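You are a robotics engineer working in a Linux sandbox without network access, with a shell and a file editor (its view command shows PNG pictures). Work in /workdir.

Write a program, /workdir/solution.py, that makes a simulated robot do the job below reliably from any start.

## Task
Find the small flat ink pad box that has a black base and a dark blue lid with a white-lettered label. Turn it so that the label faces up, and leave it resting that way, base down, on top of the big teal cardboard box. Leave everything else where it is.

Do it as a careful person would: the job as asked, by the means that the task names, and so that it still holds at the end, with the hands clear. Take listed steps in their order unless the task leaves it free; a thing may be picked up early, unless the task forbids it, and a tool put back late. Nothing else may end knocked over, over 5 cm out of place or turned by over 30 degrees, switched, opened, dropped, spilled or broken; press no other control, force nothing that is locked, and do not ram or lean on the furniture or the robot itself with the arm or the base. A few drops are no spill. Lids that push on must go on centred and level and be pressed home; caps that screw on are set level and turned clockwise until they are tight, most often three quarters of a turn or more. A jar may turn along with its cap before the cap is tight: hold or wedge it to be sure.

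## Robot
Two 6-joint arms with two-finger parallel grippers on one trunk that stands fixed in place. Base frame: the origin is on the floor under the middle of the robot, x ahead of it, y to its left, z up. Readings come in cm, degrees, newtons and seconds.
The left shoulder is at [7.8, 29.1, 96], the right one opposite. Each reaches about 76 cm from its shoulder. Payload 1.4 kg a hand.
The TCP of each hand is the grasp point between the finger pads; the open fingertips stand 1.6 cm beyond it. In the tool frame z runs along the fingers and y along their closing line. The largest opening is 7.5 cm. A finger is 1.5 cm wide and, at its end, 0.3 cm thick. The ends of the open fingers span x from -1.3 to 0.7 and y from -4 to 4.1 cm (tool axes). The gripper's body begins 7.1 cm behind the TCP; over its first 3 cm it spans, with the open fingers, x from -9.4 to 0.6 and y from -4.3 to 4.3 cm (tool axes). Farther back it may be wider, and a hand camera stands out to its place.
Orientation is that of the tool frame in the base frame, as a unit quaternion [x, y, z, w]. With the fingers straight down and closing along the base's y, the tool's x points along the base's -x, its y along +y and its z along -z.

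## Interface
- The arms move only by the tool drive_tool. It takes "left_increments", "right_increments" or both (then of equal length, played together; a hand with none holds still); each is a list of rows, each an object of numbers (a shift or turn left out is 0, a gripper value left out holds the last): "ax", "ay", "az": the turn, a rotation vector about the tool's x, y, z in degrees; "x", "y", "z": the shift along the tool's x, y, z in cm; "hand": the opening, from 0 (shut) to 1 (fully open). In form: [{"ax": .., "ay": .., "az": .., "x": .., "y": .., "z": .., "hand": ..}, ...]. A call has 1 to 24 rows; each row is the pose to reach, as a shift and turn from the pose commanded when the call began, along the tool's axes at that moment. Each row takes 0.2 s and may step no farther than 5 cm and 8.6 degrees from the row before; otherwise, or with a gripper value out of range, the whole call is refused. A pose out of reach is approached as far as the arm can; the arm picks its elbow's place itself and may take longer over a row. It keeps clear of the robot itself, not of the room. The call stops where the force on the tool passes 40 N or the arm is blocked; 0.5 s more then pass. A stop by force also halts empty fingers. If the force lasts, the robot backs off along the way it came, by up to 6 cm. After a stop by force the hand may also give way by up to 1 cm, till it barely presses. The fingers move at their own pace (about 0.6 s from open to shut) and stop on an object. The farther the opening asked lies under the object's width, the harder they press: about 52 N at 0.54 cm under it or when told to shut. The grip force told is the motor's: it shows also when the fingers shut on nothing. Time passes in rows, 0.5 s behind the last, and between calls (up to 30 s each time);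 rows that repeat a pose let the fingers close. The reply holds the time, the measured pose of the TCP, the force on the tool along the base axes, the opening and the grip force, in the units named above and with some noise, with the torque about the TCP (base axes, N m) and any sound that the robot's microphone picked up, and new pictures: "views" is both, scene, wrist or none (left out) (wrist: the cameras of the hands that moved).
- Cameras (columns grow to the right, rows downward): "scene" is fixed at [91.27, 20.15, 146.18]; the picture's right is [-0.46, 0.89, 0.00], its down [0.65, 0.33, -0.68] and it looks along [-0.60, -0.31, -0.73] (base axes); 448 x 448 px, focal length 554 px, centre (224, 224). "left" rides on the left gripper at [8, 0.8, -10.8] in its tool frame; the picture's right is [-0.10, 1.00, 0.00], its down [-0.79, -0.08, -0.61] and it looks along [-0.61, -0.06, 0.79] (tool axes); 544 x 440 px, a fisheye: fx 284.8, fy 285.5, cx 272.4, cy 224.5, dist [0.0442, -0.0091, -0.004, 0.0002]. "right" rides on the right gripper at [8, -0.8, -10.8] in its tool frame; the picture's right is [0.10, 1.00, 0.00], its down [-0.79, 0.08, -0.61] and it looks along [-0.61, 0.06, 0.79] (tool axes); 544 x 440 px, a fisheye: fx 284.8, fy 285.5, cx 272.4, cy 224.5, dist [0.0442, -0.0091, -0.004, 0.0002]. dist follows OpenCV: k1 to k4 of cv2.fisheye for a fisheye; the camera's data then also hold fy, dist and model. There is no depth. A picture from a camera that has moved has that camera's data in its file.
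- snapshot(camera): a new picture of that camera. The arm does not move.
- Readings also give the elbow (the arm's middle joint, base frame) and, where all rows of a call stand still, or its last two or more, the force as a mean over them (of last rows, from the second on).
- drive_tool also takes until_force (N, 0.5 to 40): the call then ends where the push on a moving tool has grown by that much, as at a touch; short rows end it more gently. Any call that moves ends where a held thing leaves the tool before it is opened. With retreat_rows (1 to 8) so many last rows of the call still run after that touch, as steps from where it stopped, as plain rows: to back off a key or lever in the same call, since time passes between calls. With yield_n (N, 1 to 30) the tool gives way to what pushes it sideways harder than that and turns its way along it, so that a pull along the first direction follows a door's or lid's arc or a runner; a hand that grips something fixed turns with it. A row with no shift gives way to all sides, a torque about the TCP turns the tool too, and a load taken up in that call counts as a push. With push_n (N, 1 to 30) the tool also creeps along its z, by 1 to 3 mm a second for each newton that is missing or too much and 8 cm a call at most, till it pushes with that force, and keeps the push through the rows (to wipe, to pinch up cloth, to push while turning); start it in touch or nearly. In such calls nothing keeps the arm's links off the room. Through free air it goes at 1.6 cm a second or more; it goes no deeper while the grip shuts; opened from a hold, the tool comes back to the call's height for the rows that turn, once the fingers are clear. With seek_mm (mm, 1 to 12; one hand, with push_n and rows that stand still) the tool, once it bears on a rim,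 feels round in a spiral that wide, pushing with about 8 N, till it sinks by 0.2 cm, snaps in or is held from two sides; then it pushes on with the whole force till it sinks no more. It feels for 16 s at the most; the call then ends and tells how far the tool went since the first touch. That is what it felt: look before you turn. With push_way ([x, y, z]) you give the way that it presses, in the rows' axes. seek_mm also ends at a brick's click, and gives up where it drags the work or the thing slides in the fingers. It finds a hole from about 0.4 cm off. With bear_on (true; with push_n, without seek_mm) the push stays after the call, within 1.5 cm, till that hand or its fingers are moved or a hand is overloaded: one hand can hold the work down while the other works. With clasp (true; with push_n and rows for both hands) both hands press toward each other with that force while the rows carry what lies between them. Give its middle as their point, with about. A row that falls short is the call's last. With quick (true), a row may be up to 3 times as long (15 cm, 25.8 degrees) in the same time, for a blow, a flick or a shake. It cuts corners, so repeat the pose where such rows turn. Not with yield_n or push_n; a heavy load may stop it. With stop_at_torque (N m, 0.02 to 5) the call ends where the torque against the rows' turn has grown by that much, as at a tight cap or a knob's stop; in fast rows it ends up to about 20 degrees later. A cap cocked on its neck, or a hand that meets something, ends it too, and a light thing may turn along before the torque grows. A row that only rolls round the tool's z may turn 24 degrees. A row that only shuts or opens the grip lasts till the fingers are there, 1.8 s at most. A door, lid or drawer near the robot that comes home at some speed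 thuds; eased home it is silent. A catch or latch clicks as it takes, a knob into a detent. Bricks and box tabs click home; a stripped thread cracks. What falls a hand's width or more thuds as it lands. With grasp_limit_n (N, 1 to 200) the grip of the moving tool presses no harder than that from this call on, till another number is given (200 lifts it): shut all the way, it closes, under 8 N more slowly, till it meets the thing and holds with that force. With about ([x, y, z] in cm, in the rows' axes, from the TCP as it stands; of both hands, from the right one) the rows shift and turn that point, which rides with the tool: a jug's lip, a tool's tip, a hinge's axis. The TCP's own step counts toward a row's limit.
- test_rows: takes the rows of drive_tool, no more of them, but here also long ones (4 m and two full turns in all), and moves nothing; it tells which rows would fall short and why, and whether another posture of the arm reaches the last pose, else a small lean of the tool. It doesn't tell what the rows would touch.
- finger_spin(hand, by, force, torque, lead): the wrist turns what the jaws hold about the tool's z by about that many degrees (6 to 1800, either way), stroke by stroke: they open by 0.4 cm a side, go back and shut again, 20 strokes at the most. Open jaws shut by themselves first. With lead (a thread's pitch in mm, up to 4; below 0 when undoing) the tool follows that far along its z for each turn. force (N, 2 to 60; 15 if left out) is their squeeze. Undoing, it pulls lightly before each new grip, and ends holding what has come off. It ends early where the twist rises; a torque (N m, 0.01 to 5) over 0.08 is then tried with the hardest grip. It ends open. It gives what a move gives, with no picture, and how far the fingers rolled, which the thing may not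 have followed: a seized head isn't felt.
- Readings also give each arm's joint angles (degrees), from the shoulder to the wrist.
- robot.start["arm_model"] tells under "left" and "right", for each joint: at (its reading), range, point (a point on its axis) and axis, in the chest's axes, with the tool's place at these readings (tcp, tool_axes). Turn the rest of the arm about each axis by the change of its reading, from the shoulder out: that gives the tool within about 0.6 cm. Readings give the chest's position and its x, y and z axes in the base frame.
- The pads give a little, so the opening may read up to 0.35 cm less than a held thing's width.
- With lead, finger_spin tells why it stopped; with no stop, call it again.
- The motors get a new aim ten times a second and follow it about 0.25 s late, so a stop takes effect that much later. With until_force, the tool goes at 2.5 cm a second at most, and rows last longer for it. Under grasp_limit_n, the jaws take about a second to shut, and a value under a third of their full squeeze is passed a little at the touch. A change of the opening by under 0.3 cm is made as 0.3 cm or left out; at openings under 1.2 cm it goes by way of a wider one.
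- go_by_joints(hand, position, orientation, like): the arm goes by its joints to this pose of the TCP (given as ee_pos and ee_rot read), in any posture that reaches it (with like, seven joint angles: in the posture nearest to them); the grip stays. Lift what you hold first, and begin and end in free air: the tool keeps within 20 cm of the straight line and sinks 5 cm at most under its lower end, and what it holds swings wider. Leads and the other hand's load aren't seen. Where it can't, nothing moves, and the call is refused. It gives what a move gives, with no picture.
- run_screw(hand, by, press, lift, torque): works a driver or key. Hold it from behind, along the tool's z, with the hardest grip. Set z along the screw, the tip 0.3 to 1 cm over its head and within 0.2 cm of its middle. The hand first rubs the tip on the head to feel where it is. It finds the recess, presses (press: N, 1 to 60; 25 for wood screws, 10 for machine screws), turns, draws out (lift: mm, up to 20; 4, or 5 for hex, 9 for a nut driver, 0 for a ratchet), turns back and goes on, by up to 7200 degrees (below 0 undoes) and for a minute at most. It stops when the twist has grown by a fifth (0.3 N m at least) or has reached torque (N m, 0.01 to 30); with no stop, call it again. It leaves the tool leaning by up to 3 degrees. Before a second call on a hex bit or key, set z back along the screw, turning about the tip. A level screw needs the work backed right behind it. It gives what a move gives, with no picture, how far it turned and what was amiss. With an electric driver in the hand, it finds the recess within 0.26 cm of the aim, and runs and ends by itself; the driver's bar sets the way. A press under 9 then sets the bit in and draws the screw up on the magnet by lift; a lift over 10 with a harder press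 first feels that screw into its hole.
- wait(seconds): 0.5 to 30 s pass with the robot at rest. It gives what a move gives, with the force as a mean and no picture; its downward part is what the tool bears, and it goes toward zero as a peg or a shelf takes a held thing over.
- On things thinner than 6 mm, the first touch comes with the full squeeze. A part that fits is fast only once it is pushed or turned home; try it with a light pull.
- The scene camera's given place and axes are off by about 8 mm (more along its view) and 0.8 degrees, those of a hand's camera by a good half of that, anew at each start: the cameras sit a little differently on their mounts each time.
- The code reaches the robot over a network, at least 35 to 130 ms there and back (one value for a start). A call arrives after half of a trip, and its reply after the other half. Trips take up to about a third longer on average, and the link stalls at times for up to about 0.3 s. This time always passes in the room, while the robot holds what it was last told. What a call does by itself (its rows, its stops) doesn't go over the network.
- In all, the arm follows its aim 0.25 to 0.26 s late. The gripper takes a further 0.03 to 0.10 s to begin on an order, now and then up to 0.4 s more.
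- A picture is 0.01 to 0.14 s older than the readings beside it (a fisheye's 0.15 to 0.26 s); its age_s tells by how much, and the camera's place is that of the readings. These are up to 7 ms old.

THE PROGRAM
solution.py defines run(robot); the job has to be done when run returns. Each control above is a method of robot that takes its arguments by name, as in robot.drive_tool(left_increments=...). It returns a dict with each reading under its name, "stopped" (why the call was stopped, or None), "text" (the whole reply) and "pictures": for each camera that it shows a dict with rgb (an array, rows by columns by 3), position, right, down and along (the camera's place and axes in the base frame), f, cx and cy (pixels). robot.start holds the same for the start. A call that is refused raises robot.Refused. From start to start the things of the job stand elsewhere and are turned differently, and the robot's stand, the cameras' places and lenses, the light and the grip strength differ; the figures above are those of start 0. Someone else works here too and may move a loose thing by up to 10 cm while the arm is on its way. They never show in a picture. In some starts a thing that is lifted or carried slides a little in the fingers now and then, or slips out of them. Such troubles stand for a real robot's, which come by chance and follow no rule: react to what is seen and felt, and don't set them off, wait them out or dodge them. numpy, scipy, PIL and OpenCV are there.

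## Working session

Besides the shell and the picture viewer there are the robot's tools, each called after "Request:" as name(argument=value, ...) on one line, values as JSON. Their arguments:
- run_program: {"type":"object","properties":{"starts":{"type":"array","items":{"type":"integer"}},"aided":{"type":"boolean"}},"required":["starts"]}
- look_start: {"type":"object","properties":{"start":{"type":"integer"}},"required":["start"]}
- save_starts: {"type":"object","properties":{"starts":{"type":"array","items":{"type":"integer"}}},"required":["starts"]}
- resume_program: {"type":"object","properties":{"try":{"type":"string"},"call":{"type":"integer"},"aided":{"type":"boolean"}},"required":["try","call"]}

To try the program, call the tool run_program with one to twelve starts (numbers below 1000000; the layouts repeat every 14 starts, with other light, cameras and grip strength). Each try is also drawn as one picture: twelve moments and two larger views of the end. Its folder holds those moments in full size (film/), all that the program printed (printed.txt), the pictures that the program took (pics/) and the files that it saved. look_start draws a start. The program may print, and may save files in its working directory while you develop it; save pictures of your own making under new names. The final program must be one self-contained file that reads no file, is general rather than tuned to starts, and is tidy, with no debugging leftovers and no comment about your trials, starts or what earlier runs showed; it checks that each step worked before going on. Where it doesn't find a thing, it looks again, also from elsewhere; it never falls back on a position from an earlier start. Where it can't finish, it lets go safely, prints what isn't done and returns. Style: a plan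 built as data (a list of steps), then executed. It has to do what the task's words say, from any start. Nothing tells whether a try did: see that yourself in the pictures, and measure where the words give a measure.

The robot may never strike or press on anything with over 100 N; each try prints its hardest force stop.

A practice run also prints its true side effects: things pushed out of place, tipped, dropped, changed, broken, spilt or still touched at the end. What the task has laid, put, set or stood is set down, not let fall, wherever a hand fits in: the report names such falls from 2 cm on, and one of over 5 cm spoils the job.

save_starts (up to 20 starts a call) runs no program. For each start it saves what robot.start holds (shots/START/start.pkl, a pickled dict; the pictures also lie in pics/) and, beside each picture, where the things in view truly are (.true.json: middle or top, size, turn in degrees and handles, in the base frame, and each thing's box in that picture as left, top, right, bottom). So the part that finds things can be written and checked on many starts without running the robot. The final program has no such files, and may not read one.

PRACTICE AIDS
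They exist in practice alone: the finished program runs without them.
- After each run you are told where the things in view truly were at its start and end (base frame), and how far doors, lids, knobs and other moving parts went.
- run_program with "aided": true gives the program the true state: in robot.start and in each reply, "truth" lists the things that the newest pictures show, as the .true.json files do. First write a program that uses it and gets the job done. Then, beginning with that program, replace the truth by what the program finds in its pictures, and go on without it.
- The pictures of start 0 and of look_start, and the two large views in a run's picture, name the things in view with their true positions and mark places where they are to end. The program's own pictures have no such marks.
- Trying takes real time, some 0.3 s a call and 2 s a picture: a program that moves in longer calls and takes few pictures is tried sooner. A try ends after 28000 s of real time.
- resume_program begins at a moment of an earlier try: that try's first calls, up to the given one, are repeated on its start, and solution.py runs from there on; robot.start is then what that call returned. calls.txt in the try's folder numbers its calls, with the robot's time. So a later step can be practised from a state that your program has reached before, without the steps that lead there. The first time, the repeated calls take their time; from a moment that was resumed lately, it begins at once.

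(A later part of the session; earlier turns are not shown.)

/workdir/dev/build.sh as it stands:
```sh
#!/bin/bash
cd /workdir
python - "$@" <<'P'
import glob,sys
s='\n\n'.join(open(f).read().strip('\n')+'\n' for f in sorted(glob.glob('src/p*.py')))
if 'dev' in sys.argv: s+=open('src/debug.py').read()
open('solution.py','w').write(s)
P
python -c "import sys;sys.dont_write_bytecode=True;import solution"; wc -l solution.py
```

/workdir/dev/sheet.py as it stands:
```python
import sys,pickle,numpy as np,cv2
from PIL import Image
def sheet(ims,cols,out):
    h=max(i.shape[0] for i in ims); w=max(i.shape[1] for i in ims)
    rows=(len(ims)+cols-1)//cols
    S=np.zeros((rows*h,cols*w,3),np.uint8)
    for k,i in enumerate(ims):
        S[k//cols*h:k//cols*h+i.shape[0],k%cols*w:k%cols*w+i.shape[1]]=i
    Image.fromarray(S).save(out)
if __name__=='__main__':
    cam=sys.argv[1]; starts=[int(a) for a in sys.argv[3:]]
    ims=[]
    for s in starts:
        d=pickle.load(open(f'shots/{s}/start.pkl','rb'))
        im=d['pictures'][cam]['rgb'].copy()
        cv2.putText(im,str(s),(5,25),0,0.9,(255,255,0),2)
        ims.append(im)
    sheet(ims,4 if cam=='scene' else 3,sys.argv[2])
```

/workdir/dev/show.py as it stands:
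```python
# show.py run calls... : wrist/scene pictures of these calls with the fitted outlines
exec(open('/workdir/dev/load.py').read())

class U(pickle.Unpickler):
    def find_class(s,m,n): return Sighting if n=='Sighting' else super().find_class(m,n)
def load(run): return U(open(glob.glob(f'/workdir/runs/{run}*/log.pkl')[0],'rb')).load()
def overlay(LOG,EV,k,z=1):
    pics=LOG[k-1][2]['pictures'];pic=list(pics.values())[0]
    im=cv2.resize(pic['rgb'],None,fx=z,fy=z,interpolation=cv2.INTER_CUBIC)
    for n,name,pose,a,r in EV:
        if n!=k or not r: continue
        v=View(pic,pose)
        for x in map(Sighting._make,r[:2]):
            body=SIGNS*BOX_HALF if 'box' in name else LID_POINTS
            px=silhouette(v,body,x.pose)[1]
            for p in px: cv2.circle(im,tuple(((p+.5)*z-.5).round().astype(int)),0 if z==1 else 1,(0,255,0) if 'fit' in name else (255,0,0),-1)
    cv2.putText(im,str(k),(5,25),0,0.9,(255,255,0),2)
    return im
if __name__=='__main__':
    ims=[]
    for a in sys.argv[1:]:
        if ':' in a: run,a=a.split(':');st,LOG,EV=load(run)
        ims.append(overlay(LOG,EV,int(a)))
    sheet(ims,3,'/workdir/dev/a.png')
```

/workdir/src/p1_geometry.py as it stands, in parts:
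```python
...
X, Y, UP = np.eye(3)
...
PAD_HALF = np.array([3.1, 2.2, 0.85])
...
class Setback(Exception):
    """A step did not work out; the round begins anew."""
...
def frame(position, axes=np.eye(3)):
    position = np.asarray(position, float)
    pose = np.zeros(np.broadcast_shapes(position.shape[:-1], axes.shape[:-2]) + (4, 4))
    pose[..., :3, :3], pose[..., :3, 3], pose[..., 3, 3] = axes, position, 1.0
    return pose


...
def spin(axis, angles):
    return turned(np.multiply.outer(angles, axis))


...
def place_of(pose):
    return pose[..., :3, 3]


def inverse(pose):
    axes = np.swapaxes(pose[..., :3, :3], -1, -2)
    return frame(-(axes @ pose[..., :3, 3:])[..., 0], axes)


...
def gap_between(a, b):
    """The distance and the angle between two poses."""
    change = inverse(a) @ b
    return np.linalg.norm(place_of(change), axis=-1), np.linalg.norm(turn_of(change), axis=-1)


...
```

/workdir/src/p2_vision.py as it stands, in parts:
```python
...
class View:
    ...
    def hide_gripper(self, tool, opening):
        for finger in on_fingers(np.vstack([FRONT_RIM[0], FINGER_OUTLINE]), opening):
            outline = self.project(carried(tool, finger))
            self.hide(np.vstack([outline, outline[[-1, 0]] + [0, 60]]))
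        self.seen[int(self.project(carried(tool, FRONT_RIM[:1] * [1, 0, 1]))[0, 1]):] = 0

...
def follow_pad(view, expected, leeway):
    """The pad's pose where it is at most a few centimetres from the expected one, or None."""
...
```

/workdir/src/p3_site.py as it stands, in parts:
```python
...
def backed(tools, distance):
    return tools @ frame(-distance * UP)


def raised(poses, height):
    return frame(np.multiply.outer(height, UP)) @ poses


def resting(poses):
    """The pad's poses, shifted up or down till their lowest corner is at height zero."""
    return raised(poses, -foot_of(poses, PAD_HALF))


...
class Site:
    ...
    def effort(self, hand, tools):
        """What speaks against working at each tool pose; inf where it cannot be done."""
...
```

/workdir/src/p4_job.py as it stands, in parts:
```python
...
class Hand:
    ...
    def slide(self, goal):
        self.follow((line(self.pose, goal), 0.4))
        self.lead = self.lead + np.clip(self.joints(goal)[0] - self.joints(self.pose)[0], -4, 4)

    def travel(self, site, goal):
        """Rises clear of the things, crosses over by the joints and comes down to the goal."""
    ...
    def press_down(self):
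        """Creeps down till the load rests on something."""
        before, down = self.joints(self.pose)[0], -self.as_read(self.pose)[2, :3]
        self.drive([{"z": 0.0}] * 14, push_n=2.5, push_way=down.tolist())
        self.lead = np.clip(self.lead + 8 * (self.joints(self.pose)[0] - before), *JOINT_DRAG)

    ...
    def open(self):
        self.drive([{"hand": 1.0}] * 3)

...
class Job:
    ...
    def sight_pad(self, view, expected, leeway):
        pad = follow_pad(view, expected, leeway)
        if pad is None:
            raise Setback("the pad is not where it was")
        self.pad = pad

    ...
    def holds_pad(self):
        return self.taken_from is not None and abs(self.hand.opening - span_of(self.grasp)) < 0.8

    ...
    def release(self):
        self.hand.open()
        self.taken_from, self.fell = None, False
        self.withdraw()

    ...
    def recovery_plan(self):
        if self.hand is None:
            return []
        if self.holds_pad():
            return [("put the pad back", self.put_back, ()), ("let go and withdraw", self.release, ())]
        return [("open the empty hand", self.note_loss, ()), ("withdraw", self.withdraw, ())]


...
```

```bash
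cd /workdir; cat src/p4_job.py; cat src/debug.py
```

```text
# ---------------------------------------------------------------- moving

GRIP_FORCE = 28.0
ROW_KEYS = ("x", "y", "z", "ax", "ay", "az")
# How far friction keeps each joint behind its aim, when it turns backward and forward.
JOINT_DRAG = np.array([[-0.22, -1.15, -0.48, -0.45, -0.45, -0.3], [0.22, 0.76, 0.3, 0.25, 0.45, 0.3]])


def line(start, goal):
    change = np.r_[place_of(goal) - place_of(start), turn_of(goal @ inverse(start))]
    return nudged(start, np.outer(np.linspace(0, 1, 200), change))


def paced(path, speed):
    """The poses of a fine path to reach row by row, so that it begins and ends gently."""
    distance, angle = gap_between(path[:-1], path[1:])
    length = np.cumsum(np.maximum(distance / 3.2, angle / 7.0)) / speed
    share = np.linspace(0, 1, int(1.5 * length[-1] + 1.9) + 1)[1:]
    return path[1:][np.searchsorted(length[:-1], length[-1] * share ** 2 * (3 - 2 * share))]


class Hand:
    """One arm with its gripper and camera.

    Its poses are the readings, turned about the TCP by the sag that its pictures have shown.
    """

    def __init__(self, robot, name):
        self.robot, self.name, self.reading = robot, name, robot.start
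        self.sag, self.lead = np.eye(3), np.zeros(6)
        self.mount, self.mount_quality = camera_mount(robot.start["pictures"][name], self.as_read(self.pose))

    @property
    def pose(self):
        axes = Rotation.from_quat(self.reading[f"{self.name}_ee_rot"]).as_matrix()
        return frame(self.reading[f"{self.name}_ee_pos"], self.sag @ axes)

    @property
    def opening(self):
        return self.reading[f"{self.name}_width"]

    def as_read(self, tools):
        return frame(place_of(tools), self.sag.T @ tools[..., :3, :3])

    def joints(self, tools):
        return joints_at(self.name, self.as_read(tools))

    def level_by(self, view, upright):
        """Learns the sag from a thing known to be upright; corrects the view and the thing's pose."""
        before = self.pose
        sag = turned(np.degrees(np.cross(upright[:3, 2], UP))) @ frame(np.zeros(3), self.sag)
        if np.linalg.norm(turn_of(sag)) < 12:
            self.sag = sag[:3, :3]
        change = self.pose @ inverse(before)
        view.pose = change @ view.pose
        return change @ upright

    def drive(self, rows, **options):
        try:
            self.reading = self.robot.drive_tool(**{f"{self.name}_increments": rows}, **options)
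        except self.robot.Refused as refusal:
            raise Setback(f"the {self.name} arm refused a move: {refusal}") from refusal
        return self.reading["stopped"]

    def aims(self, path, speed):
        """The poses to command for a fine path: they lead each joint by as much as it drags."""
        joints, leads = self.joints(path)[0], [self.lead]
        low, high = (np.clip(self.lead / drag, 1.0, 1.8) * drag for drag in JOINT_DRAG)
        for step in np.diff(joints, axis=0):
            wanted = np.clip(leads[-1] + 8 * step, low, high)
            leads.append(leads[-1] + np.clip(wanted - leads[-1], -0.3, 0.3))
        self.lead = leads[-1]
        return paced(tool_at(self.name, joints + leads), speed)

    def follow(self, *legs):
        """Moves along fine paths, each given with its speed."""
        origin = tool_at(self.name, self.joints(self.pose)[0] + self.lead)
        aims = np.concatenate([self.aims(*leg) for leg in legs])
        for first in range(0, len(aims), 24):
            part = aims[first:first + 24]
            steps = inverse(origin) @ part
            rows = np.hstack([place_of(steps), turn_of(steps)]).tolist()
            if stopped := self.drive([dict(zip(ROW_KEYS, row)) for row in rows]):
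                self.lead = np.zeros(6)
                raise Setback(f"the {self.name} arm stopped: {stopped}")
            origin = part[-1]

    def slide(self, goal):
        self.follow((line(self.pose, goal), 0.4))
        self.lead = self.lead + np.clip(self.joints(goal)[0] - self.joints(self.pose)[0], -4, 4)

    def travel(self, site, goal):
        """Rises clear of the things, crosses over by the joints and comes down to the goal."""
        distance, angle = gap_between(self.pose, goal)
        if distance < 4 and angle < 12:
            self.slide(goal)
            return
        ends = self.joints(at_cruise(site, np.stack([self.pose, goal])))[0]
        across = tool_at(self.name, np.linspace(*ends, 400))
        across = at_cruise(site, frame(place_of(across), self.sag @ across[:, :3, :3]))
        self.follow((line(self.pose, across[0]), 1.0), (across, 1.0), (line(across[-1], goal), 0.6))

    def press_down(self):
        """Creeps down till the load rests on something."""
        before, down = self.joints(self.pose)[0], -self.as_read(self.pose)[2, :3]
        self.drive([{"z": 0.0}] * 14, push_n=2.5, push_way=down.tolist())
        self.lead = np.clip(self.lead + 8 * (self.joints(self.pose)[0] - before), *JOINT_DRAG)

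    def shut(self):
        self.drive([{"hand": 0.0}] * 3, grasp_limit_n=GRIP_FORCE)

    def open(self):
        self.drive([{"hand": 1.0}] * 3)

    def look(self, calibrate=False):
        self.drive([{"z": 0.0}], views="wrist")
        picture = self.reading["pictures"][self.name]
        if calibrate and self.opening > FULL_OPENING - 0.1:
            mount, quality = camera_mount(picture, self.as_read(self.pose))
            if quality > self.mount_quality - 0.1:
                self.mount, self.mount_quality = mount, quality
        view = View(picture, self.pose @ self.mount)
        view.hide_gripper(self.pose, self.opening)
        return view


# ---------------------------------------------------------------- the job

ROUNDS = 10
PARKING = np.array([22.0, 36.0, 103.0])
FAR_LOOK, NEAR_LOOK = np.array([-3.0, 0.0, 25.0]), np.array([2.0, 0.0, 15.5])
SEARCH_PLACES = [(52, 0), (52, 28), (52, -28), (35, 15), (35, -15), (70, 15), (70, -15)]


class Job:
    """The steps of the job, and what they have found out so far."""

    def __init__(self, robot):
        self.robot = robot
        self.hands = [Hand(robot, name) for name in SIDES]
        self.site = Site()
        self.pad = None
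        self.fell = False
        self.route = self.hand = self.grasp = self.taken_from = self.support = None

    # Looking

    def scene(self):
        view = View(self.robot.snapshot(camera="scene")["pictures"]["scene"])
        self.note_box(view)
        return view

    def note_box(self, view, hand=None, least_share=0.4):
        site = self.site
        box = locate_box(view, site.table, site.box if site.box_found else None, least_share)
        if box is not None:
            site.box, site.box_found = hand.level_by(view, box) if hand else box, True
        return box is not None

    def park(self, spare=None):
        for hand in self.hands:
            home = frame(PARKING * [1, SIDES[hand.name], 1]) @ aimed(0, 0)
            if hand is not spare and gap_between(hand.pose, home)[0] > 4:
                hand.travel(self.site, home)

    def look_at(self, pad, seen_at, hands):
        hand, tool = viewpoint(self.site, hands, pad, seen_at)
        self.park(spare=hand)
        hand.travel(self.site, tool)
        view = hand.look(calibrate=True)
        self.note_box(view, hand)
        return view

    def wider_views(self):
        yield self.scene()
        self.park()
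        yield self.scene()
        for place in SEARCH_PLACES:
            yield self.look_at(frame([*place, self.site.table]), FAR_LOOK, self.hands)

    def pads_in(self, view):
        return [found.pose for found in pad_sightings(view, self.site.table, self.site.box)[:2]
                if found.score > 0.45]

    def inspect(self, guess):
        """Looks over a place, and closely at what could be the pad; tells whether it is there."""
        site = self.site
        overview = self.look_at(guess, FAR_LOOK, self.hands)
        for rough in self.pads_in(overview):
            view = self.look_at(rough, NEAR_LOOK, self.hands)
            for pose in self.pads_in(view):
                fit = fit_pad(view, pose, (6, 4, 3, 2), 5.0)
                if fit.score > 0.75 and np.linalg.norm(place_of(fit.pose - rough)) < 10:
                    self.pad = fit.pose
                    if abs(foot_of(self.pad, PAD_HALF) - site.table) < 4:
                        site.table = foot_of(self.pad, PAD_HALF)
                    site.map_from([overview, view])
                    return site.box_found
        return False

    def find_things(self):
        if self.pad is not None and self.inspect(self.pad):
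            return
        for view in self.wider_views():
            if any(self.inspect(guess) for guess in self.pads_in(view)):
                return
        raise Setback("the ink pad was not found" if self.site.box_found else "the box was not found")

    def sight_pad(self, view, expected, leeway):
        pad = follow_pad(view, expected, leeway)
        if pad is None:
            raise Setback("the pad is not where it was")
        self.pad = pad

    # Fetching

    def choose_route(self):
        self.route = Route(self.site, self.hands, self.pad)
        self.park(spare=self.route.hand)
        self.hand, self.grasp = self.route.hand, self.route.grasp

    def come_near(self):
        self.hand.travel(self.site, backed(self.pad @ self.grasp, 8))
        self.sight_pad(self.hand.look(), self.pad, 3.0)

    def close_in(self, standoff, tolerance):
        """Steers the open fingers to a distance from the grasp, along its line.

        The tolerance is along the pad's face, between the fingers, and through the pad.
        """
        axes = [0, 1, 2] if abs(self.grasp[1, 1]) > 0.7 else [1, 0, 2]
        for slack in (1.0, 1.0, 1.3, 2.0):
            self.hand.slide(self.pad @ backed(self.grasp, standoff))
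            self.sight_pad(self.hand.look(), self.pad, 1.0)
            miss = place_of(inverse(self.pad) @ self.hand.pose - backed(self.grasp, standoff))
            if (np.abs(miss[axes]) < slack * np.array(tolerance)).all():
                return
        raise Setback("the fingers do not line up with the pad")

    def holds_pad(self):
        return self.taken_from is not None and abs(self.hand.opening - span_of(self.grasp)) < 0.8

    def check_hold(self):
        """Feels and sees how the pad sits in the fingers now."""
        if not self.holds_pad():
            raise Setback("the pad is not between the fingers")
        self.sight_pad(view := self.hand.look(), self.hand.pose @ inverse(self.grasp), 2.0)
        self.grasp = inverse(self.pad) @ self.hand.pose
        view.hide_pad(self.pad)
        return view

    def grip(self):
        self.hand.shut()
        self.taken_from = self.hand.pose
        if not self.holds_pad():
            raise Setback("the fingers missed the pad")

    def lift(self):
        self.hand.slide(raised(backed(self.hand.pose, 1.2), 2.2))
        self.check_hold()

    # Putting down

    def find_box_again(self):
        """Looks for the box from higher up, with the pad in the hand."""
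        self.hand.travel(self.site, viewpoint(self.site, [self.hand], self.site.box_top, FAR_LOOK)[1])
        if not self.note_box(self.check_hold(), self.hand):
            raise Setback("the box is not where it was")

    def hover(self, over_box, over_table, tolerance):
        """Brings the pad over its place, by what the hand's camera shows there."""
        box_fresh = False
        for attempt in range(7):
            place, on_box = self.route.place(self.hand.pose, self.grasp)
            goal = raised(place, over_box if on_box else over_table)
            distance, angle = gap_between(self.hand.pose, goal)
            if attempt and distance < tolerance and angle < 4 * tolerance:
                self.support = foot_of(place @ inverse(self.grasp), PAD_HALF)
                return
            self.hand.travel(self.site, goal)
            box_seen = self.note_box(self.check_hold(), self.hand, 0.18 if on_box else 0.5)
            if on_box and not box_seen and not box_fresh:
                self.find_box_again()
                box_fresh = True
        raise Setback("the pad does not come to lie over its place")

    def set_down(self):
        for _ in range(2):
            self.hand.press_down()
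            self.check_hold()
            height = foot_of(self.pad, PAD_HALF) - self.support
            if height < 0.8:
                break
        if abs(height) > 2.0:
            raise Setback("the pad does not come to rest at the height of its place")

    def release(self):
        self.hand.open()
        self.taken_from, self.fell = None, False
        self.withdraw()

    def withdraw(self):
        hand, self.hand = self.hand, None
        hand.slide(raised(hand.pose, 4))

    def put_back(self):
        self.hand.travel(self.site, raised(backed(self.taken_from, 2), 3))
        self.hand.press_down()
        self.pad = self.hand.pose @ inverse(self.grasp)

    def note_loss(self):
        self.hand.open()
        if self.taken_from is not None:
            self.pad = frame([*place_of(self.hand.pose)[:2], self.site.table + PAD_HALF[2]])
            self.taken_from, self.fell = None, True

    # Plans

    def transfer_plan(self):
        return [
            ("choose a hand and a grasp", self.choose_route, ()),
            ("come near the pad", self.come_near, ()),
            ("line up with the pad", self.close_in, (5.0, [0.9, 0.6, 0.9])),
            ("come close to the pad", self.close_in, (2.8, [0.5, 0.3, 0.5])),
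            ("put the fingers round the pad", self.close_in, (0.0, [0.45, 0.45, 0.3])),
            ("grip the pad", self.grip, ()),
            ("lift the pad", self.lift, ()),
            ("carry the pad over its place", self.hover, (4.5, 13.0, 2.0)),
            ("lower the pad", self.hover, (2.0, 2.0, 1.0)),
            ("set the pad down", self.set_down, ()),
            ("let go and withdraw", self.release, ()),
        ]

    def recovery_plan(self):
        if self.hand is None:
            return []
        if self.holds_pad():
            return [("put the pad back", self.put_back, ()), ("let go and withdraw", self.release, ())]
        return [("open the empty hand", self.note_loss, ()), ("withdraw", self.withdraw, ())]


def execute(plan):
    """Runs the steps in their order; gives what went wrong, or None."""
    for name, step, arguments in plan:
        print(name)
        try:
            step(*arguments)
        except Exception as trouble:
            print(f"Could not {name}: {trouble}.")
            return str(trouble)
    return None


def run(robot):
    job = Job(robot)
    troubles = []
    for _ in range(ROUNDS):
        trouble = execute([("find the box and the pad", job.find_things, ())])
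        if not trouble and not job.fell and job.site.carries(job.pad):
            execute([("draw the hands clear", job.park, ())])
            print("Done: the ink pad lies label up on the teal box.")
            return
        trouble = trouble or execute(job.transfer_plan())
        if trouble:
            troubles.append(trouble)
            for _ in range(3):
                execute(job.recovery_plan())
            if troubles.count(trouble) > 2:
                break
    execute([("draw the hands clear", job.park, ())])
    print("Not done: the ink pad does not lie label up on the teal box.")

# ================= dev only =================
import pickle, time, traceback, os
np.set_printoptions(precision=2, suppress=True, linewidth=200)
_LOG = []; _EV = []; _T = {}
def _truth(r):
    for x in r.get('truth', []) or []:
        if x['name'] == 'supply box': _T['box'] = x
        if x['name'] == 'ink pad case':
            if 'red' not in _T and x['tilt'] < 5 and x['centre'][2] < 76 and not any('grasp_limit_n' in l[1] for l in _LOG): _T['red'] = np.array(x['centre'])
            if 'red' not in _T or np.linalg.norm(np.array(x['centre']) - _T['red']) > 0.3: _T['pad'] = x
class _Spy:
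    def __init__(s, robot): s.r = robot; s.start = robot.start; s.Refused = robot.Refused; _truth(robot.start)
    def __getattr__(s, n):
        def f(**kw):
            r = getattr(s.r, n)(**kw); _LOG.append((n, kw, r)); _truth(r)
            if r.get('stopped'): print('   STOP', r['stopped'])
            if 'push_n' in kw or 'grasp_limit_n' in kw:
                h = 'left' if 'left_increments' in kw else 'right'
                print('   ', len(_LOG), [k for k in kw if 'incr' not in k], r['clock'], r[h + '_ee_pos'], r[h + '_width'], r[h + '_finger_force'], r[h + '_force'])
            return r
        return f
def _desc(P): return f"{place_of(P).round(1)} tilt {np.degrees(np.arccos(np.clip(P[2,2],-1,1))):.1f} yaw {np.degrees(np.arctan2(P[1,0],P[0,0]))%180:.0f}"
def _tr(k): return f"| true {_T[k]['centre']} {_T[k]['tilt']} {_T[k]['yaw']%180:.0f}" if k in _T else ''
def _wrap(name, key):
    f = globals()[name]
    def g(view, *a, **k):
        r = f(view, *a, **k); _EV.append((len(_LOG), name, view.pose, a, [tuple(x) for x in (r if isinstance(r, list) else [r] if r else [])]))
        if r is None or (isinstance(r, list) and not r): print('  ', len(_LOG), name, None); return r
        for x in (r[:2] if isinstance(r, list) else [r]): print('  ', len(_LOG), name, f'{x.score:.2f}', _desc(x.pose), _tr(key))
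        return r
    globals()[name] = g
for _n, _k in (('fit_pad', 'pad'), ('fit_box', 'box'), ('pad_sightings', 'pad'), ('box_sighting', 'box')): _wrap(_n, _k)
_ri = Route.__init__
def _rinit(s, site, hands, pad):
    t = time.time(); _ri(s, site, hands, pad)
    print('   route', s.hand.name, 'sag', turn_of(frame(np.zeros(3), s.hand.sag)).round(1), 'cost %.1f' % s.cost, 'slant %.0f' % np.degrees(np.arcsin(s.grasp[2, 0])), 'span %.1f' % span_of(s.grasp), 'stops', len(s.stops), 'table %.1f' % site.table, '%.1fs' % (time.time() - t))
Route.__init__ = _rinit
_rp = Route.place
def _rplace(s, tool, grasp):
    r = _rp(s, tool, grasp); P = r[0] @ inverse(grasp)
    print('   place', r[1], _desc(P), 'on box', place_of(inverse(s.site.box_top) @ P).round(1) if r[1] else '', 'slack %.1f' % s.hand.joints(r[0])[1], 'gap %.1f %.0f' % gap_between(tool, r[0]), 'grasp', place_of(grasp), 'slant %.0f' % np.degrees(np.arcsin(grasp[2, 0])))
    return r
Route.place = _rplace
_sl = Hand.slide
def _slide(s, goal, *a):
    d = place_of(inverse(goal) @ s.pose); _sl(s, goal, *a); print('   slide', -d, 'miss', place_of(inverse(goal) @ s.pose), '%.1f' % gap_between(goal, s.pose)[1], s.lead.round(1))
Hand.slide = _slide
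_run = run
def run(robot):
    spy = _Spy(robot)
    try: _run(spy)
    except Exception: traceback.print_exc(); print(traceback.format_exc()[-600:])
    try:
        if type(robot).__name__ != 'Fake': pickle.dump((robot.start, _LOG, _EV), open('log.pkl', 'wb'))
    except Exception as e: print(e)
    print('.' * 2500); print('calls', len(_LOG), 'clock', [r['clock'] for _, _, r in _LOG if 'clock' in r][-1:])
```

```bash
cd /workdir; cat dev/tb.py dev/th3.py dev/load.py; cat dev/th2.py
```

```text
# box location on all logged wrist pictures
exec(open('/workdir/dev/show.py').read().split("if __name__")[0])
import os
def cases():
    if os.path.exists('/workdir/dev/cases.pkl') and 'new' not in sys.argv: return pickle.load(open('/workdir/dev/cases.pkl','rb'))
    C=[]
    for d in sorted(glob.glob('/workdir/runs/0*/log.pkl')):
        run=d.split('/')[-2]
        if run<'009': continue
        st,LOG,EV=load(run);prev=None
        for n,name,pose,a,r in EV:
            rep=LOG[n-1][2]
            if name!='box_sighting' or 'scene' in rep['pictures'] or 'truth' not in rep: continue
            h=list(rep['pictures'])[0];T=rep['truth']
            box=[x for x in T if x['name']=='supply box']
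            pads=[x for x in T if x['name']=='ink pad case' and x['centre'][2]>75.9]
            fits=[Sighting(*e[4][0]) for e in EV if e[0]==n and e[1]=='fit_pad' and np.allclose(e[2],pose)]
            held=rep[h+'_width']<7
            pad=max(fits,key=lambda s:s.score).pose if fits and held else None
            mount=camera_mount(st['pictures'][h],frame(st[h+'_ee_pos'],Rotation.from_quat(st[h+'_ee_rot']).as_matrix()))[0]
            if box: C.append(dict(run=run,n=n,pic=rep['pictures'][h],pose=pose,tool=pose@inverse(mount),width=rep[h+'_width'],table=a[0],exp=a[1],pad=pad,box=box[0],tpad=pads[0] if pads else None))
    pickle.dump(C,open('/workdir/dev/cases.pkl','wb'));return C
def view_of(c):
    v=View(c['pic'],c['pose']);v.hide_gripper(c['tool'],c['width'])
    if c['pad'] is not None: v.hide(carried(c['pad'],PAD_POINTS),2)
    return v
if __name__=='__main__':
  R=[]
  for c in cases():
    v=view_of(c);f=box_sighting(v,c['table'],c['exp'])
    if f is None: print(c['run'],c['n'],None);continue
    g=fit_box(v,f.pose);px=silhouette(v,SIGNS*BOX_HALF,g.pose)[1]
    off=place_of(c['pad'])-c['tpad']['centre'] if c['pad'] is not None else 0
    err=lambda P:np.r_[place_of(P)-c['box']['centre']-off,(np.degrees(np.arctan2(P[1,0],P[0,0]))-c['box']['yaw']+90)%180-90]
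    row=np.r_[c['pad'] is not None,f.score,v.shows(silhouette(v,BOX_POINTS,f.pose)[1],5).mean(),g.score,v.shows(px,5).mean(),err(f.pose),err(g.pose),np.degrees(np.arccos(g.pose[2,2]))];R.append(row)
    if f.score<.85 or np.abs(row[9:12]).max()>(1.2 if row[0] else 2.8) or row[2]<.4: print(c['run'][2:],c['n'],row.round(1) if 0 else ' '.join('%.2f'%x for x in row[:5]),row[5:9].round(1),row[9:].round(1))
  R=np.array(R)
  for k in (0,1): Q=R[R[:,0]==k];print(k,len(Q),np.percentile(Q[:,1:5],[0,10,50],axis=0).T.round(2).tolist(),np.sqrt((Q[:,5:]**2).mean(0)))
exec(open('/workdir/dev/tb.py').read().split("if __name__=='__main__':\n  R")[0])
C=[c for c in cases() if c['pad'] is not None];R=[]
for c in C:
    v=view_of(c);B=fit_box(v,fit_box(v,c['exp']).pose)
    if B.score<.9: continue
    v=View(c['pic'],c['pose']);v.hide_gripper(c['tool'],c['width']+1.2)
    row=[c['tpad']['tilt']]
    for P in (c['pad'],follow_pad(v,c['pad'],4),follow_pad(v,c['pad'],12)):
        Q=inverse(B.pose)@P
        row+=[np.degrees(np.arccos(Q[2,2]))-c['tpad']['tilt'],Q[2,3]-(c['tpad']['centre'][2]-79.5)]
    R.append(row)
R=np.array(R);print(len(R),R.mean(0),np.sqrt((R**2).mean(0)),np.abs(R).max(0))
import sys,pickle,json,time,glob;sys.path.insert(0,'/workdir/dev')
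exec(''.join(open(f).read() for f in sorted(glob.glob('/workdir/src/p*.py'))))
np.set_printoptions(precision=2,suppress=True,linewidth=200)
from sheet import sheet
def true_poses(T):
    pad=[x for x in T if x['name']=='ink pad case' and x['size'][0]>6.1 and abs(x['size'][2]-1.7)<.01]; box=[x for x in T if x['name']=='supply box']
    P=frame(pad[0]['centre'])@spin(UP,pad[0]['yaw'])@spin(X,-pad[0]['tilt']) if pad else None
    B=frame(box[0]['centre'])@spin(UP,box[0]['yaw']) if box else None
    return P,B
def shot(s):
    st=pickle.load(open(f'/workdir/shots/{s}/start.pkl','rb'));T=json.load(open(f'/workdir/shots/{s}/pics/000_scene.true.json'))['things']
    return st,*true_poses(T),T
exec(open('/workdir/dev/tb.py').read().split("if __name__=='__main__':\n  R")[0])
C=[c for c in cases() if c['pad'] is not None][::6];rng=np.random.default_rng(1)
for lee in (2,5,12):
  for rot in (0,15,-15,30,-30):
    out=[]
    for c in C:
        v=View(c['pic'],c['pose']);v.hide_gripper(c['tool'],c['width']+1.2)
        T=c['tool'];E=T@spin(Y,rot)@inverse(T)@c['pad']
        sight=place_of(E)-v.origin
        E=frame(unit(place_of(c['pad'])-v.origin)*np.linalg.norm(sight)-sight)@E
        f=fit_pad(v,E,(12,12,6,3,2),lee)
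        out.append('%3.0f/%.2f'%((T[:3,:3].T@turn_of(f.pose@inverse(c['pad'])))[1],f.score))
    print(lee,'%3d'%rot,*out)
c=C[1];v=View(c['pic'],c['pose']);v.hide_gripper(c['tool'],c['width']+1.2)
print([round(float(np.degrees(np.arccos(unit(View(c['pic'],c['pose']).origin-place_of(c['pad']))@c['pad'][:3,2])))) for c in C])
im=c['pic']['rgb'].copy();im[v.seen==0]//=2;im[v.seen==0,0]+=80
cv2.imwrite('dev/a.png',cv2.resize(im[120:330,150:400,::-1],None,fx=3,fy=3,interpolation=cv2.INTER_CUBIC))
```

```bash
cd /workdir; sed -i "s/v.hide(carried(c\['pad'\],PAD_POINTS),2)/v.hide_pad(c['pad'])/" dev/tb.py; time python dev/th3.py
```

```text
58 [ 4.88 -0.35  0.11  0.68  0.05  1.01  0.05] [5.93 1.26 0.14 2.1  0.1  2.41 0.1 ] [14.    3.77  0.58  3.64  0.54  4.58  0.53]
real	0m5.335s
user	0m5.501s
sys	0m0.192s
```

```bash
cd /workdir; python - <<'P'
s=open('src/p4_job.py').read()
s=s.replace('''    def look(self, calibrate=False):
''','''    def rest(self):
        self.reading = self.robot.wait(seconds=1.0)

    def look(self, calibrate=False, widen=0.0):
        """The hand camera's view without the fingers; widen spares the strips next to them."""
''')
s=s.replace('''        view.hide_gripper(self.pose, self.opening)
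        return view
''','''        view.hide_gripper(self.pose, self.opening + widen)
        return view
''')
s=s.replace('''        if not self.holds_pad():
            raise Setback("the pad is not between the fingers")
        self.sight_pad(view := self.hand.look(), self.hand.pose @ inverse(self.grasp), 2.0)
        self.grasp = inverse(self.pad) @ self.hand.pose
''','''        hand = self.hand
        view = hand.look(widen=1.2)
        if not self.holds_pad():
            raise Setback("the pad is not between the fingers")
        expected = hand.pose @ inverse(self.grasp)
        swung = follow_pad(view, expected, 12.0)
        if swung is not None and gap_between(swung, expected)[1] > 8:
            expected = swung
        view.hide_gripper(hand.pose, hand.opening)
        self.sight_pad(view, expected, 2.0)
        self.grasp = inverse(self.pad) @ hand.pose
''')
open('src/p4_job.py','w').write(s)
P
cat dev/lg.sh; ls runs | tail -20; cat dev/show.py
```

```text
#!/bin/bash
# lg.sh RUN [from to]
grep -v -e '^\.\.\.' -e '_sighting' /workdir/runs/$1/printed.txt | cut -c1-150 | sed -e 's/  */ /g' | sed -n "${2:-1},${3:-400}p"
010_start24
010_start26
010_start38
010_start6
011_start100
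011_start101
011_start102
011_start103
011_start104
011_start105
011_start106
011_start107
011_start109
011_start110
011_start111
011_start113
012_start108
012_start109
012_start112
012_start117
# show.py run calls... : wrist/scene pictures of these calls with the fitted outlines
exec(open('/workdir/dev/load.py').read())

class U(pickle.Unpickler):
    def find_class(s,m,n): return Sighting if n=='Sighting' else super().find_class(m,n)
def load(run): return U(open(glob.glob(f'/workdir/runs/{run}*/log.pkl')[0],'rb')).load()
def overlay(LOG,EV,k,z=1):
    pics=LOG[k-1][2]['pictures'];pic=list(pics.values())[0]
    im=cv2.resize(pic['rgb'],None,fx=z,fy=z,interpolation=cv2.INTER_CUBIC)
    for n,name,pose,a,r in EV:
        if n!=k or not r: continue
        v=View(pic,pose)
        for x in map(Sighting._make,r[:2]):
            body=SIGNS*BOX_HALF if 'box' in name else LID_POINTS
            px=silhouette(v,body,x.pose)[1]
            for p in px: cv2.circle(im,tuple(((p+.5)*z-.5).round().astype(int)),0 if z==1 else 1,(0,255,0) if 'fit' in name else (255,0,0),-1)
    cv2.putText(im,str(k),(5,25),0,0.9,(255,255,0),2)
    return im
if __name__=='__main__':
    ims=[]
    for a in sys.argv[1:]:
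        if ':' in a: run,a=a.split(':');st,LOG,EV=load(run)
        ims.append(overlay(LOG,EV,int(a)))
    sheet(ims,3,'/workdir/dev/a.png')
```

```bash
cd /workdir; python - <<'P'
s=open('src/p4_job.py').read()
a=s.index('    def release(self):'); b=s.index('    # Plans')
s=s[:a]+'''    def release(self):
        self.hand.open()
        hand, self.hand, self.taken_from = self.hand, None, None
        hand.slide(raised(hand.pose, 4))

    def put_back(self):
        """Sets a held pad down near where it came from, or notes where it was lost."""
        hand = self.hand
        hand.rest()
        if self.holds_pad():
            hand.travel(self.site, raised(backed(self.taken_from, 2), 3))
            hand.press_down()
            self.pad = hand.pose @ inverse(self.grasp)
        elif self.taken_from is not None:
            self.pad = frame([*place_of(hand.pose)[:2], self.site.table + PAD_HALF[2]])
            self.fell = True

'''+s[b:]
a=s.index('    def recovery_plan(self):'); b=s.index('def execute(plan)')
s=s[:a]+'''    def recovery_plan(self):
        return [
            ("put back what the hand holds", self.put_back, ()),
            ("let go and withdraw", self.release, ()),
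        ]


'''+s[b:]
s=s.replace('''            raise Setback("the pad does not come to rest at the height of its place")
''','''            raise Setback("the pad does not come to rest at the height of its place")
        self.fell = False
''')
s=s.replace('''            for _ in range(3):
                execute(job.recovery_plan())
''','''            for _ in range(3):
                if job.hand:
                    execute(job.recovery_plan())
''')
open('src/p4_job.py','w').write(s)

d=open('src/debug.py').read()
d=d.replace("class _Spy:",'''try: _FAULT = int(os.getcwd().split('start')[-1]) // 1400
except Exception: _FAULT = 0
_ST = {'armed': True, 'held': False, 'step': ''}
def _drop(r, h):
    _ST['armed'] = False; print('   INJECT drop')
    r.drive_tool(**{h + '_increments': [{'hand': 1.0}] * 3}); r.wait(seconds=0.5)
    out = dict(r.drive_tool(**{h + '_increments': [{'hand': 0.0}] * 3})); out['stopped'] = 'injected slip'
    return out
def _inject(r, n, kw):
    if n == 'snapshot' and _FAULT == 4:
        out = dict(r.snapshot(**kw)); p = dict(out['pictures']['scene']); p['rgb'] = np.full_like(p['rgb'], 128); out['pictures'] = {'scene': p}; return out
    if n == 'drive_tool' and _ST['armed']:
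        h = 'left' if 'left_increments' in kw else 'right'; rows = kw[h + '_increments']
        if _FAULT == 1 and _ST['step'] == 'lift the pad' and 'x' in rows[0]:
            r.drive_tool(**kw); return _drop(r, h)
        if _FAULT in (2, 6) and _ST['step'] == 'carry the pad over its place' and 'x' in rows[0] and len(rows) > 10:
            r.drive_tool(**{h + '_increments': rows[:int(len(rows) * (0.6 if _FAULT == 2 else 0.85))]}); return _drop(r, h)
        if _FAULT == 3 and _ST['step'] == 'lower the pad' and 'x' in rows[0]: return _drop(r, h)
    return getattr(r, n)(**kw)
_ex = execute
def execute(plan):
    for st in plan:
        _ST['step'] = st[0]
        if _FAULT == 5 and _ST['armed'] and st[0] == 'carry the pad over its place':
            _ST['armed'] = False; job = st[1].__self__; site = job.site
            spots = np.unique(place_of(job.route.stops)[:, :2], axis=0)
            P = frame(np.c_[spots, np.full(len(spots), site.table)])[:, None, None] @ spin(UP, np.arange(0, 360, 15))[:, None] @ resting(spin(X, [-108, 108]))
            T = (P @ job.grasp).reshape(-1, 4, 4); c = site.effort(job.hand, T) + 0.1 * gap_between(job.hand.pose, T)[0]
            print('   INJECT label down', c.min()); job.hand.travel(site, raised(T[np.argmin(c)], 1.5)); job.hand.press_down(); job.hand.open(); job.hand.slide(backed(job.hand.pose, 5))
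            return 'injected'
        if t := _ex([st]): return t
class _Spy:''')
d=d.replace("r = getattr(s.r, n)(**kw); _LOG","r = _inject(s.r, n, kw); _LOG")
open('src/debug.py','w').write(d)
P
dev/build.sh dev
```

```text
1259 solution.py
```

Request:
run_program(starts=[117,113,122,7], aided=true)

```text
start 117: the program ran to its end; ended at 138 s after 62 calls; force stops 0; side effects: none; picture: runs/013_start117/film.png
truly, at the start (base frame, cm): ink pad case middle [65.4, 2.5, 77.2], turned 45.0 degrees; supply box middle [52.5, -18.2, 79.5], turned 62.0 degrees; kraft gift box middle [46.0, -40.3, 76.5], turned -135.0 degrees; filled resin mould middle [55.9, -31.8, 75.8], turned -135.0 degrees; wooden plaque middle [37.5, -49.5, 75.6], turned -135.0 degrees; filled resin mould middle [62.2, -25.5, 75.8], turned -135.0 degrees; separated paint bottle middle [45.6, -52.7, 80.0], turned -135.0 degrees; separated paint bottle middle [52.3, -52.3, 80.0], turned -135.0 degrees; gift box lid middle [30.1, -59.0, 76.0], turned -135.0 degrees
truly, at the end (base frame, cm): ink pad case middle [52.9, -18.2, 84.8], turned -142.0 degrees; supply box middle [52.4, -18.4, 79.5], turned 62.0 degrees; wooden plaque middle [37.5, -49.5, 75.6], turned -135.0 degrees; gift box lid middle [30.1, -59.0, 76.0], turned -135.0 degrees; kraft gift box middle [46.0, -40.3, 76.5], turned -135.0 degrees; separated paint bottle middle [45.6, -52.7, 80.0], turned -135.0 degrees; badge front middle [20.5, -67.2, 75.4], turned -135.0 degrees; separated paint bottle middle [52.3, -52.3, 80.0], turned -135.0 degrees; wooden rosette middle [35.4, -65.1, 75.4], turned -135.0 degrees; filled resin mould middle [55.9, -31.8, 75.8], turned -135.0 degrees; badge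 front middle [24.7, -71.4, 75.4], turned -135.0 degrees
truly, parts that move: resin lamp power switch turns from -7 (shut) to 7 (open) degrees: -7 at the start, -7 to -7 on the way, -7 at the end; resin lamp start button slides from 0 (shut) to 2 (open) mm: -0 at the start, -0 to -0 on the way, -0 at the end
.......................................................................................................................................................................................................................................................................................................................................................................................................................................................................................................................................................................................................................................................................................................................................................................................................................................................................................................................................................................................................................................................................................................................................................................................................................................................................................................................................................................................................................................................................................................................................................................................................................................................................................................................................................................................................................................................................................................................................................................................................................................................................................................................................................................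.....................................................................................................................................................................................................................................................................................................................................................................................................
calls 62 clock [138.1]

start 113: the program ran to its end; ended at 124 s after 58 calls; force stops 0; side effects: none; picture: runs/013_start113/film.png
truly, at the start (base frame, cm): ink pad case middle [64.4, 13.0, 77.2], turned 90.0 degrees; supply box middle [58.9, -11.8, 79.5], turned -31.0 degrees; ink pad case middle [61.0, 28.0, 75.8], turned 0.0 degrees; clip box middle [68.0, 13.0, 76.7], turned 90.0 degrees
truly, at the end (base frame, cm): ink pad case middle [59.1, -11.5, 84.8], turned -7.0 degrees; supply box middle [58.7, -11.7, 79.5], turned -31.0 degrees
truly, parts that move: gooseneck lamp power switch turns from -7 (shut) to 7 (open) degrees: -7 at the start, -7 to -7 on the way, -7 at the end
.................................................................................................................................................................................................................................................................................................................................................................................................................................................................................................................................................................................................................................................................................................................................................................................................................................................................................................................................................................................................................................................................................................................................................................................................................................................................................................................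...........................................................................................................................................................................................................................................................................................................................................................................................................................................................................................................................................................................................................................................................................................................................................................................................................................................................................................................................................................................................................................................................................................................................................................................................................................................................
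calls 58 clock [124.0]

start 122: the program ran to its end; ended at 72 s after 33 calls; force stops 0; side effects: none; picture: runs/013_start122/film.png
truly, at the start (base frame, cm): ink pad case middle [61.8, 6.1, 77.2], turned 45.0 degrees; supply box middle [50.5, -1.8, 79.5], turned -86.0 degrees; kraft gift box middle [42.4, -36.8, 76.5], turned -135.0 degrees; filled resin mould middle [52.3, -28.3, 75.8], turned -135.0 degrees; filled resin mould middle [58.7, -21.9, 75.8], turned -135.0 degrees; wooden plaque middle [34.0, -45.9, 75.6], turned -135.0 degrees; clip box middle [64.3, 3.6, 76.7], turned 45.0 degrees; separated paint bottle middle [42.1, -49.1, 80.0], turned -135.0 degrees; ink pad case middle [70.3, 27.3, 75.8], turned -45.0 degrees; separated paint bottle middle [48.8, -48.8, 80.0], turned -135.0 degrees
truly, at the end (base frame, cm): ink pad case middle [50.0, -1.9, 84.8], turned -65.0 degrees; supply box middle [50.2, -2.7, 79.5], turned -89.0 degrees; wooden plaque middle [34.0, -45.9, 75.6], turned -135.0 degrees; gift box lid middle [26.5, -55.5, 76.0], turned -135.0 degrees; separated paint bottle middle [42.1, -49.1, 80.0], turned -135.0 degrees; kraft gift box middle [42.4, -36.8, 76.5], turned -135.0 degrees; separated paint bottle middle [48.8, -48.8, 80.0], turned -135.0 degrees; wooden rosette middle [31.8, -61.5, 75.4], turned -135.0 degrees; badge front middle [17.0, -63.6, 75.4], turned -135.0 degrees; filled resin mould middle [52.3, -28.3, 75.8], turned -135.0 degrees; badge front middle [21.2, -67.9, 75.4], turned -135.0 degrees; badge back middle [11.3, -69.3, 75.3], turned -135.0 degrees
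................................................................................................................................................................................................................................................................................................................................................................................................................................................................................................................................................................................................................................................................................................................................................................................................................................................................................................................................................................................................................................................................................................................................................................................................................................................................................................................................................................................................................................................................................................................................................................................................................................................................................................................................................................................................................................................................................................................................................................................................................................................................................................................................................................................................................................................................................................................................................................................................................................................................................................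.............................................................................
calls 33 clock [72.0]

start 7: the program ran to its end; ended at 75 s after 33 calls; force stops 0; side effects: none; picture: runs/013_start7/film.png
truly, at the start (base frame, cm): ink pad case middle [58.3, 9.6, 77.2], turned 45.0 degrees; supply box middle [44.7, -6.9, 79.5], turned -4.0 degrees; kraft gift box middle [38.9, -33.2, 76.5], turned -135.0 degrees; filled resin mould middle [48.8, -24.7, 75.8], turned -135.0 degrees; filled resin mould middle [55.2, -18.4, 75.8], turned -135.0 degrees; clip box middle [60.8, 7.1, 76.7], turned 45.0 degrees; wooden plaque middle [30.4, -42.4, 75.6], turned -135.0 degrees; separated paint bottle middle [38.5, -45.6, 80.0], turned -135.0 degrees; separated paint bottle middle [45.3, -45.3, 80.0], turned -135.0 degrees; paint dish middle [65.4, -20.9, 75.5], turned -45.0 degrees; gift box lid middle [23.0, -52.0, 76.0], turned -135.0 degrees
truly, at the end (base frame, cm): ink pad case middle [45.0, -7.6, 84.8], turned 164.0 degrees; supply box middle [44.7, -7.0, 79.5], turned -4.0 degrees; wooden plaque middle [30.4, -42.4, 75.6], turned -135.0 degrees; separated paint bottle middle [38.5, -45.6, 80.0], turned -135.0 degrees; gift box lid middle [23.0, -52.0, 76.0], turned -135.0 degrees; kraft gift box middle [38.9, -33.2, 76.5], turned -135.0 degrees; separated paint bottle middle [45.3, -45.3, 80.0], turned -135.0 degrees; wooden rosette middle [28.3, -58.0, 75.4], turned -135.0 degrees; badge front middle [13.4, -60.1, 75.4], turned -135.0 degrees; badge front middle [17.7, -64.3, 75.4], turned -135.0 degrees; filled resin mould middle [48.8, -24.7, 75.8], turned -135.0 degrees; glue gun trigger middle [40.9, -67.8, 84.2], slid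 to -0.0 (shut 0.0, open 1.4); paint shaker power switch middle [49.9, -57.7, 79.9], turned to -7.0 degrees (shut -7.0, open 7.0); glue gun base power switch middle [38.0, -64.9, 76.6], turned to -7.0 degrees (shut -7.0, open 7.0); badge front middle [21.9, -68.6, 75.4], turned -135.0 degrees; badge back middle [7.8, -65.8, 75.3], turned -135.0 degrees
truly, parts that move: glue gun trigger slides from 0 (shut) to 14 (open) mm: -0 at the start, -0 to -0 on the way, -0 at the end; paint shaker power switch turns from -7 (shut) to 7 (open) degrees: -7 at the start, -7 to -7 on the way, -7 at the end; glue gun base power switch turns from -7 (shut) to 7 (open) degrees: -7 at the start, -7 to -7 on the way, -7 at the end
.......................................................................................................................................................................................................................................................................................................................................................................................................................................................................................................................................................................................................................................................................................................................................................................................................................................................................................................................................................................................................................................................................................................................................................................................................................................................................................................................................................................................................................................................................................................................................................................................................................................................................................................................................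......................................................................................................................................................................................................................................................................................................................................................................................................................................................................................................................................................................................................................................................................................................................................................................................................................................
calls 33 clock [75.2]
```

```bash
cd /workdir; dev/lg.sh 013_start117 | grep -v slide | cut -c1-130 | head -120
```

```text
find the box and the pad
 4 fit_box 0.97 [ 51.4 -18.9 78.5] tilt 1.2 yaw 60 | true [52.5, -18.2, 79.5] 0 62
 6 fit_box 1.00 [ 52. -18.4 78.5] tilt 0.1 yaw 59 | true [52.5, -18.2, 79.5] 0 62
 6 fit_pad 1.00 [66. 2. 76.3] tilt 82.1 yaw 43 | true [65.4, 2.5, 77.2] 83 45
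choose a hand and a grasp
 route left sag [-0.1 -1.2 0. ] cost 19.2 slant 32 span 6.2 stops 5760 table 74.0 3.6s
come near the pad
 8 fit_pad 1.00 [66. 2.4 76.5] tilt 84.5 yaw 42 | true [65.4, 2.5, 77.2] 83 45
line up with the pad
 10 fit_pad 1.00 [66. 2.4 76.6] tilt 84.6 yaw 42 | true [65.4, 2.5, 77.2] 83 45
come close to the pad
 12 fit_pad 1.00 [66. 2.1 76.7] tilt 84.4 yaw 42 | true [65.4, 2.5, 77.2] 83 45
 14 fit_pad 1.00 [65.9 2.2 76.7] tilt 84.4 yaw 42 | true [65.4, 2.5, 77.2] 83 45
put the fingers round the pad
 16 fit_pad 1.00 [66.1 2.1 76.7] tilt 83.8 yaw 42 | true [65.4, 2.5, 77.2] 83 45
grip the pad
 17 ['grasp_limit_n'] 34.2 [65.06, 3.05, 77.07] 6.14 25.3 [0.7, 0.2, 1.0]
lift the pad
 19 fit_pad 1.00 [65.1 3. 79.5] tilt 78.2 yaw 43 | true [64.2, 3.0, 80.0] 83 44
 19 fit_pad 1.00 [65.1 2.9 79.5] tilt 82.5 yaw 42 | true [64.2, 3.0, 80.0] 83 44
carry the pad over its place
 place False [55. 0. 76.3] tilt 83.0 yaw 90 on box slack 42.5 gap 11.8 48 grasp [-0.01 0.22 1.49] slant 31
 21 fit_pad 0.97 [54.5 0.3 89.5] tilt 83.4 yaw 86 | true [53.8, 0.0, 90.0] 84 92
 21 fit_pad 0.96 [54.6 0.3 89.5] tilt 84.3 yaw 88 | true [53.8, 0.0, 90.0] 84 92
 place False [55. 0. 76.3] tilt 83.0 yaw 90 on box slack 38.9 gap 13.2 3 grasp [0.07 0.25 1.28] slant 32
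lower the pad
 place False [55. 0. 76.3] tilt 83.0 yaw 90 on box slack 38.9 gap 13.2 3 grasp [0.07 0.25 1.28] slant 32
 23 fit_pad 0.99 [54.8 -0. 77.9] tilt 76.1 yaw 91 | true [54.0, -0.3, 78.5] 83 94
 23 fit_pad 0.99 [55. -0. 77.9] tilt 81.5 yaw 90 | true [54.0, -0.3, 78.5] 83 94
 place False [55. 0. 76.3] tilt 83.0 yaw 90 on box slack 41.7 gap 1.7 2 grasp [0.04 0.21 1.51] slant 30
set the pad down
 24 ['push_n', 'push_way'] 50.5 [54.2, -0.37, 76.99] 6.14 25.7 [-2.4, 3.1, 4.4]
 25 fit_pad 0.97 [55.6 -0.3 76.6] tilt 87.1 yaw 92 | true [54.7, -0.6, 77.3] 85 94
 25 fit_pad 0.99 [55.7 -0.3 76.6] tilt 83.7 yaw 92 | true [54.7, -0.6, 77.3] 85 94
let go and withdraw
find the box and the pad
 29 fit_box 0.98 [ 52.2 -18.4 78.3] tilt 1.1 yaw 60 | true [52.5, -18.2, 79.5] 0 62
 31 fit_box 1.00 [ 52.8 -18.1 78.6] tilt 0.7 yaw 60 | true [52.5, -18.2, 79.5] 0 62
 31 fit_pad 1.00 [55.9 -0.4 76.4] tilt 81.4 yaw 93 | true [54.7, -0.5, 77.2] 83 94
choose a hand and a grasp
 route right sag [0. 0. 0.] cost 5.3 slant 40 span 6.2 stops 5760 table 74.1 4.6s
come near the pad
 36 fit_pad 1.00 [55.1 0.3 77.1] tilt 81.0 yaw 97 | true [54.7, -0.5, 77.2] 83 94
line up with the pad
 38 fit_pad 1.00 [55.3 -0.1 77.2] tilt 80.8 yaw 97 | true [54.7, -0.5, 77.2] 83 94
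come close to the pad
 40 fit_pad 1.00 [55.2 -0.1 77.2] tilt 80.7 yaw 97 | true [54.7, -0.5, 77.2] 83 94
put the fingers round the pad
 42 fit_pad 0.98 [55.2 -0.2 77.3] tilt 80.8 yaw 97 | true [54.7, -0.5, 77.2] 83 94
 44 fit_pad 1.00 [55.2 -0.2 77.3] tilt 80.6 yaw 97 | true [54.7, -0.5, 77.2] 83 94
grip the pad
 45 ['grasp_limit_n'] 96.9 [54.21, -0.24, 77.87] 6.12 27.5 [0.6, 1.8, -0.1]
lift the pad
 47 fit_pad 1.00 [54.3 -0.2 80.4] tilt 82.5 yaw 97 | true [54.0, -0.7, 80.2] 83 94
 47 fit_pad 1.00 [54.3 -0.2 80.4] tilt 81.2 yaw 97 | true [54.0, -0.7, 80.2] 83 94
carry the pad over its place
 place True [ 52.8 -18.2 84.3] tilt 0.0 yaw 36 on box [0. 0. 0.9] slack 22.1 gap 18.2 134 grasp [0.05 0.35 1.06] slant 40
 50 fit_pad 1.00 [ 52.7 -18.4 88.4] tilt 3.3 yaw 37 | true [52.4, -18.7, 88.9] 0 33
 50 fit_pad 1.00 [ 52.7 -18.4 88.5] tilt 2.4 yaw 36 | true [52.4, -18.7, 88.9] 0 33
 50 fit_box 0.99 [ 52.4 -18.1 79. ] tilt 1.5 yaw 66 | true [52.5, -18.2, 79.5] 0 62
 place True [ 52.6 -18.1 84.3] tilt 0.0 yaw 42 on box [-0. 0. 0.9] slack 14.9 gap 4.2 5 grasp [-0.01 0.34 0.83] slant 41
lower the pad
 place True [ 52.6 -18.1 84.3] tilt 0.0 yaw 42 on box [-0. 0. 0.9] slack 14.9 gap 4.2 5 grasp [-0.01 0.34 0.83] slant 41
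 52 fit_pad 1.00 [ 52.9 -17.8 86.8] tilt 2.4 yaw 42 | true [52.5, -18.2, 87.2] 3 39
 52 fit_pad 1.00 [ 52.9 -17.8 86.9] tilt 1.0 yaw 42 | true [52.5, -18.2, 87.2] 3 39
 52 fit_box 1.00 [ 52.7 -18. 79.1] tilt 1.4 yaw 65 | true [52.5, -18.2, 79.5] 0 62
 place True [ 52.9 -17.9 84.5] tilt 0.0 yaw 41 on box [-0. 0. 0.9] slack 15.3 gap 2.4 2 grasp [-0.02 0.35 0.86] slant 41
set the pad down
 53 ['push_n', 'push_way'] 115.8 [53.02, -17.39, 85.63] 6.12 27.1 [-0.5, 1.2, 2.9]
 54 fit_pad 1.00 [ 53.3 -17.6 84.7] tilt 4.6 yaw 42 | true [52.9, -18.1, 85.2] 5 39
 54 fit_pad 1.00 [ 53.3 -17.6 84.7] tilt 3.0 yaw 42 | true [52.9, -18.1, 85.2] 5 39
let go and withdraw
find the box and the pad
 59 fit_box 0.95 [ 54.1 -17.3 79.9] tilt 2.0 yaw 66 | true [52.4, -18.4, 79.5] 0 62
 61 fit_box 0.95 [ 53.2 -17.9 79.3] tilt 1.1 yaw 66 | true [52.4, -18.4, 79.5] 0 62
 61 fit_pad 1.00 [ 53.3 -17.5 84.6] tilt 0.8 yaw 42 | true [52.9, -18.2, 84.8] 0 38
draw the hands clear
Done: the ink pad lies label up on the teal box.
calls 62 clock [138.1]
```

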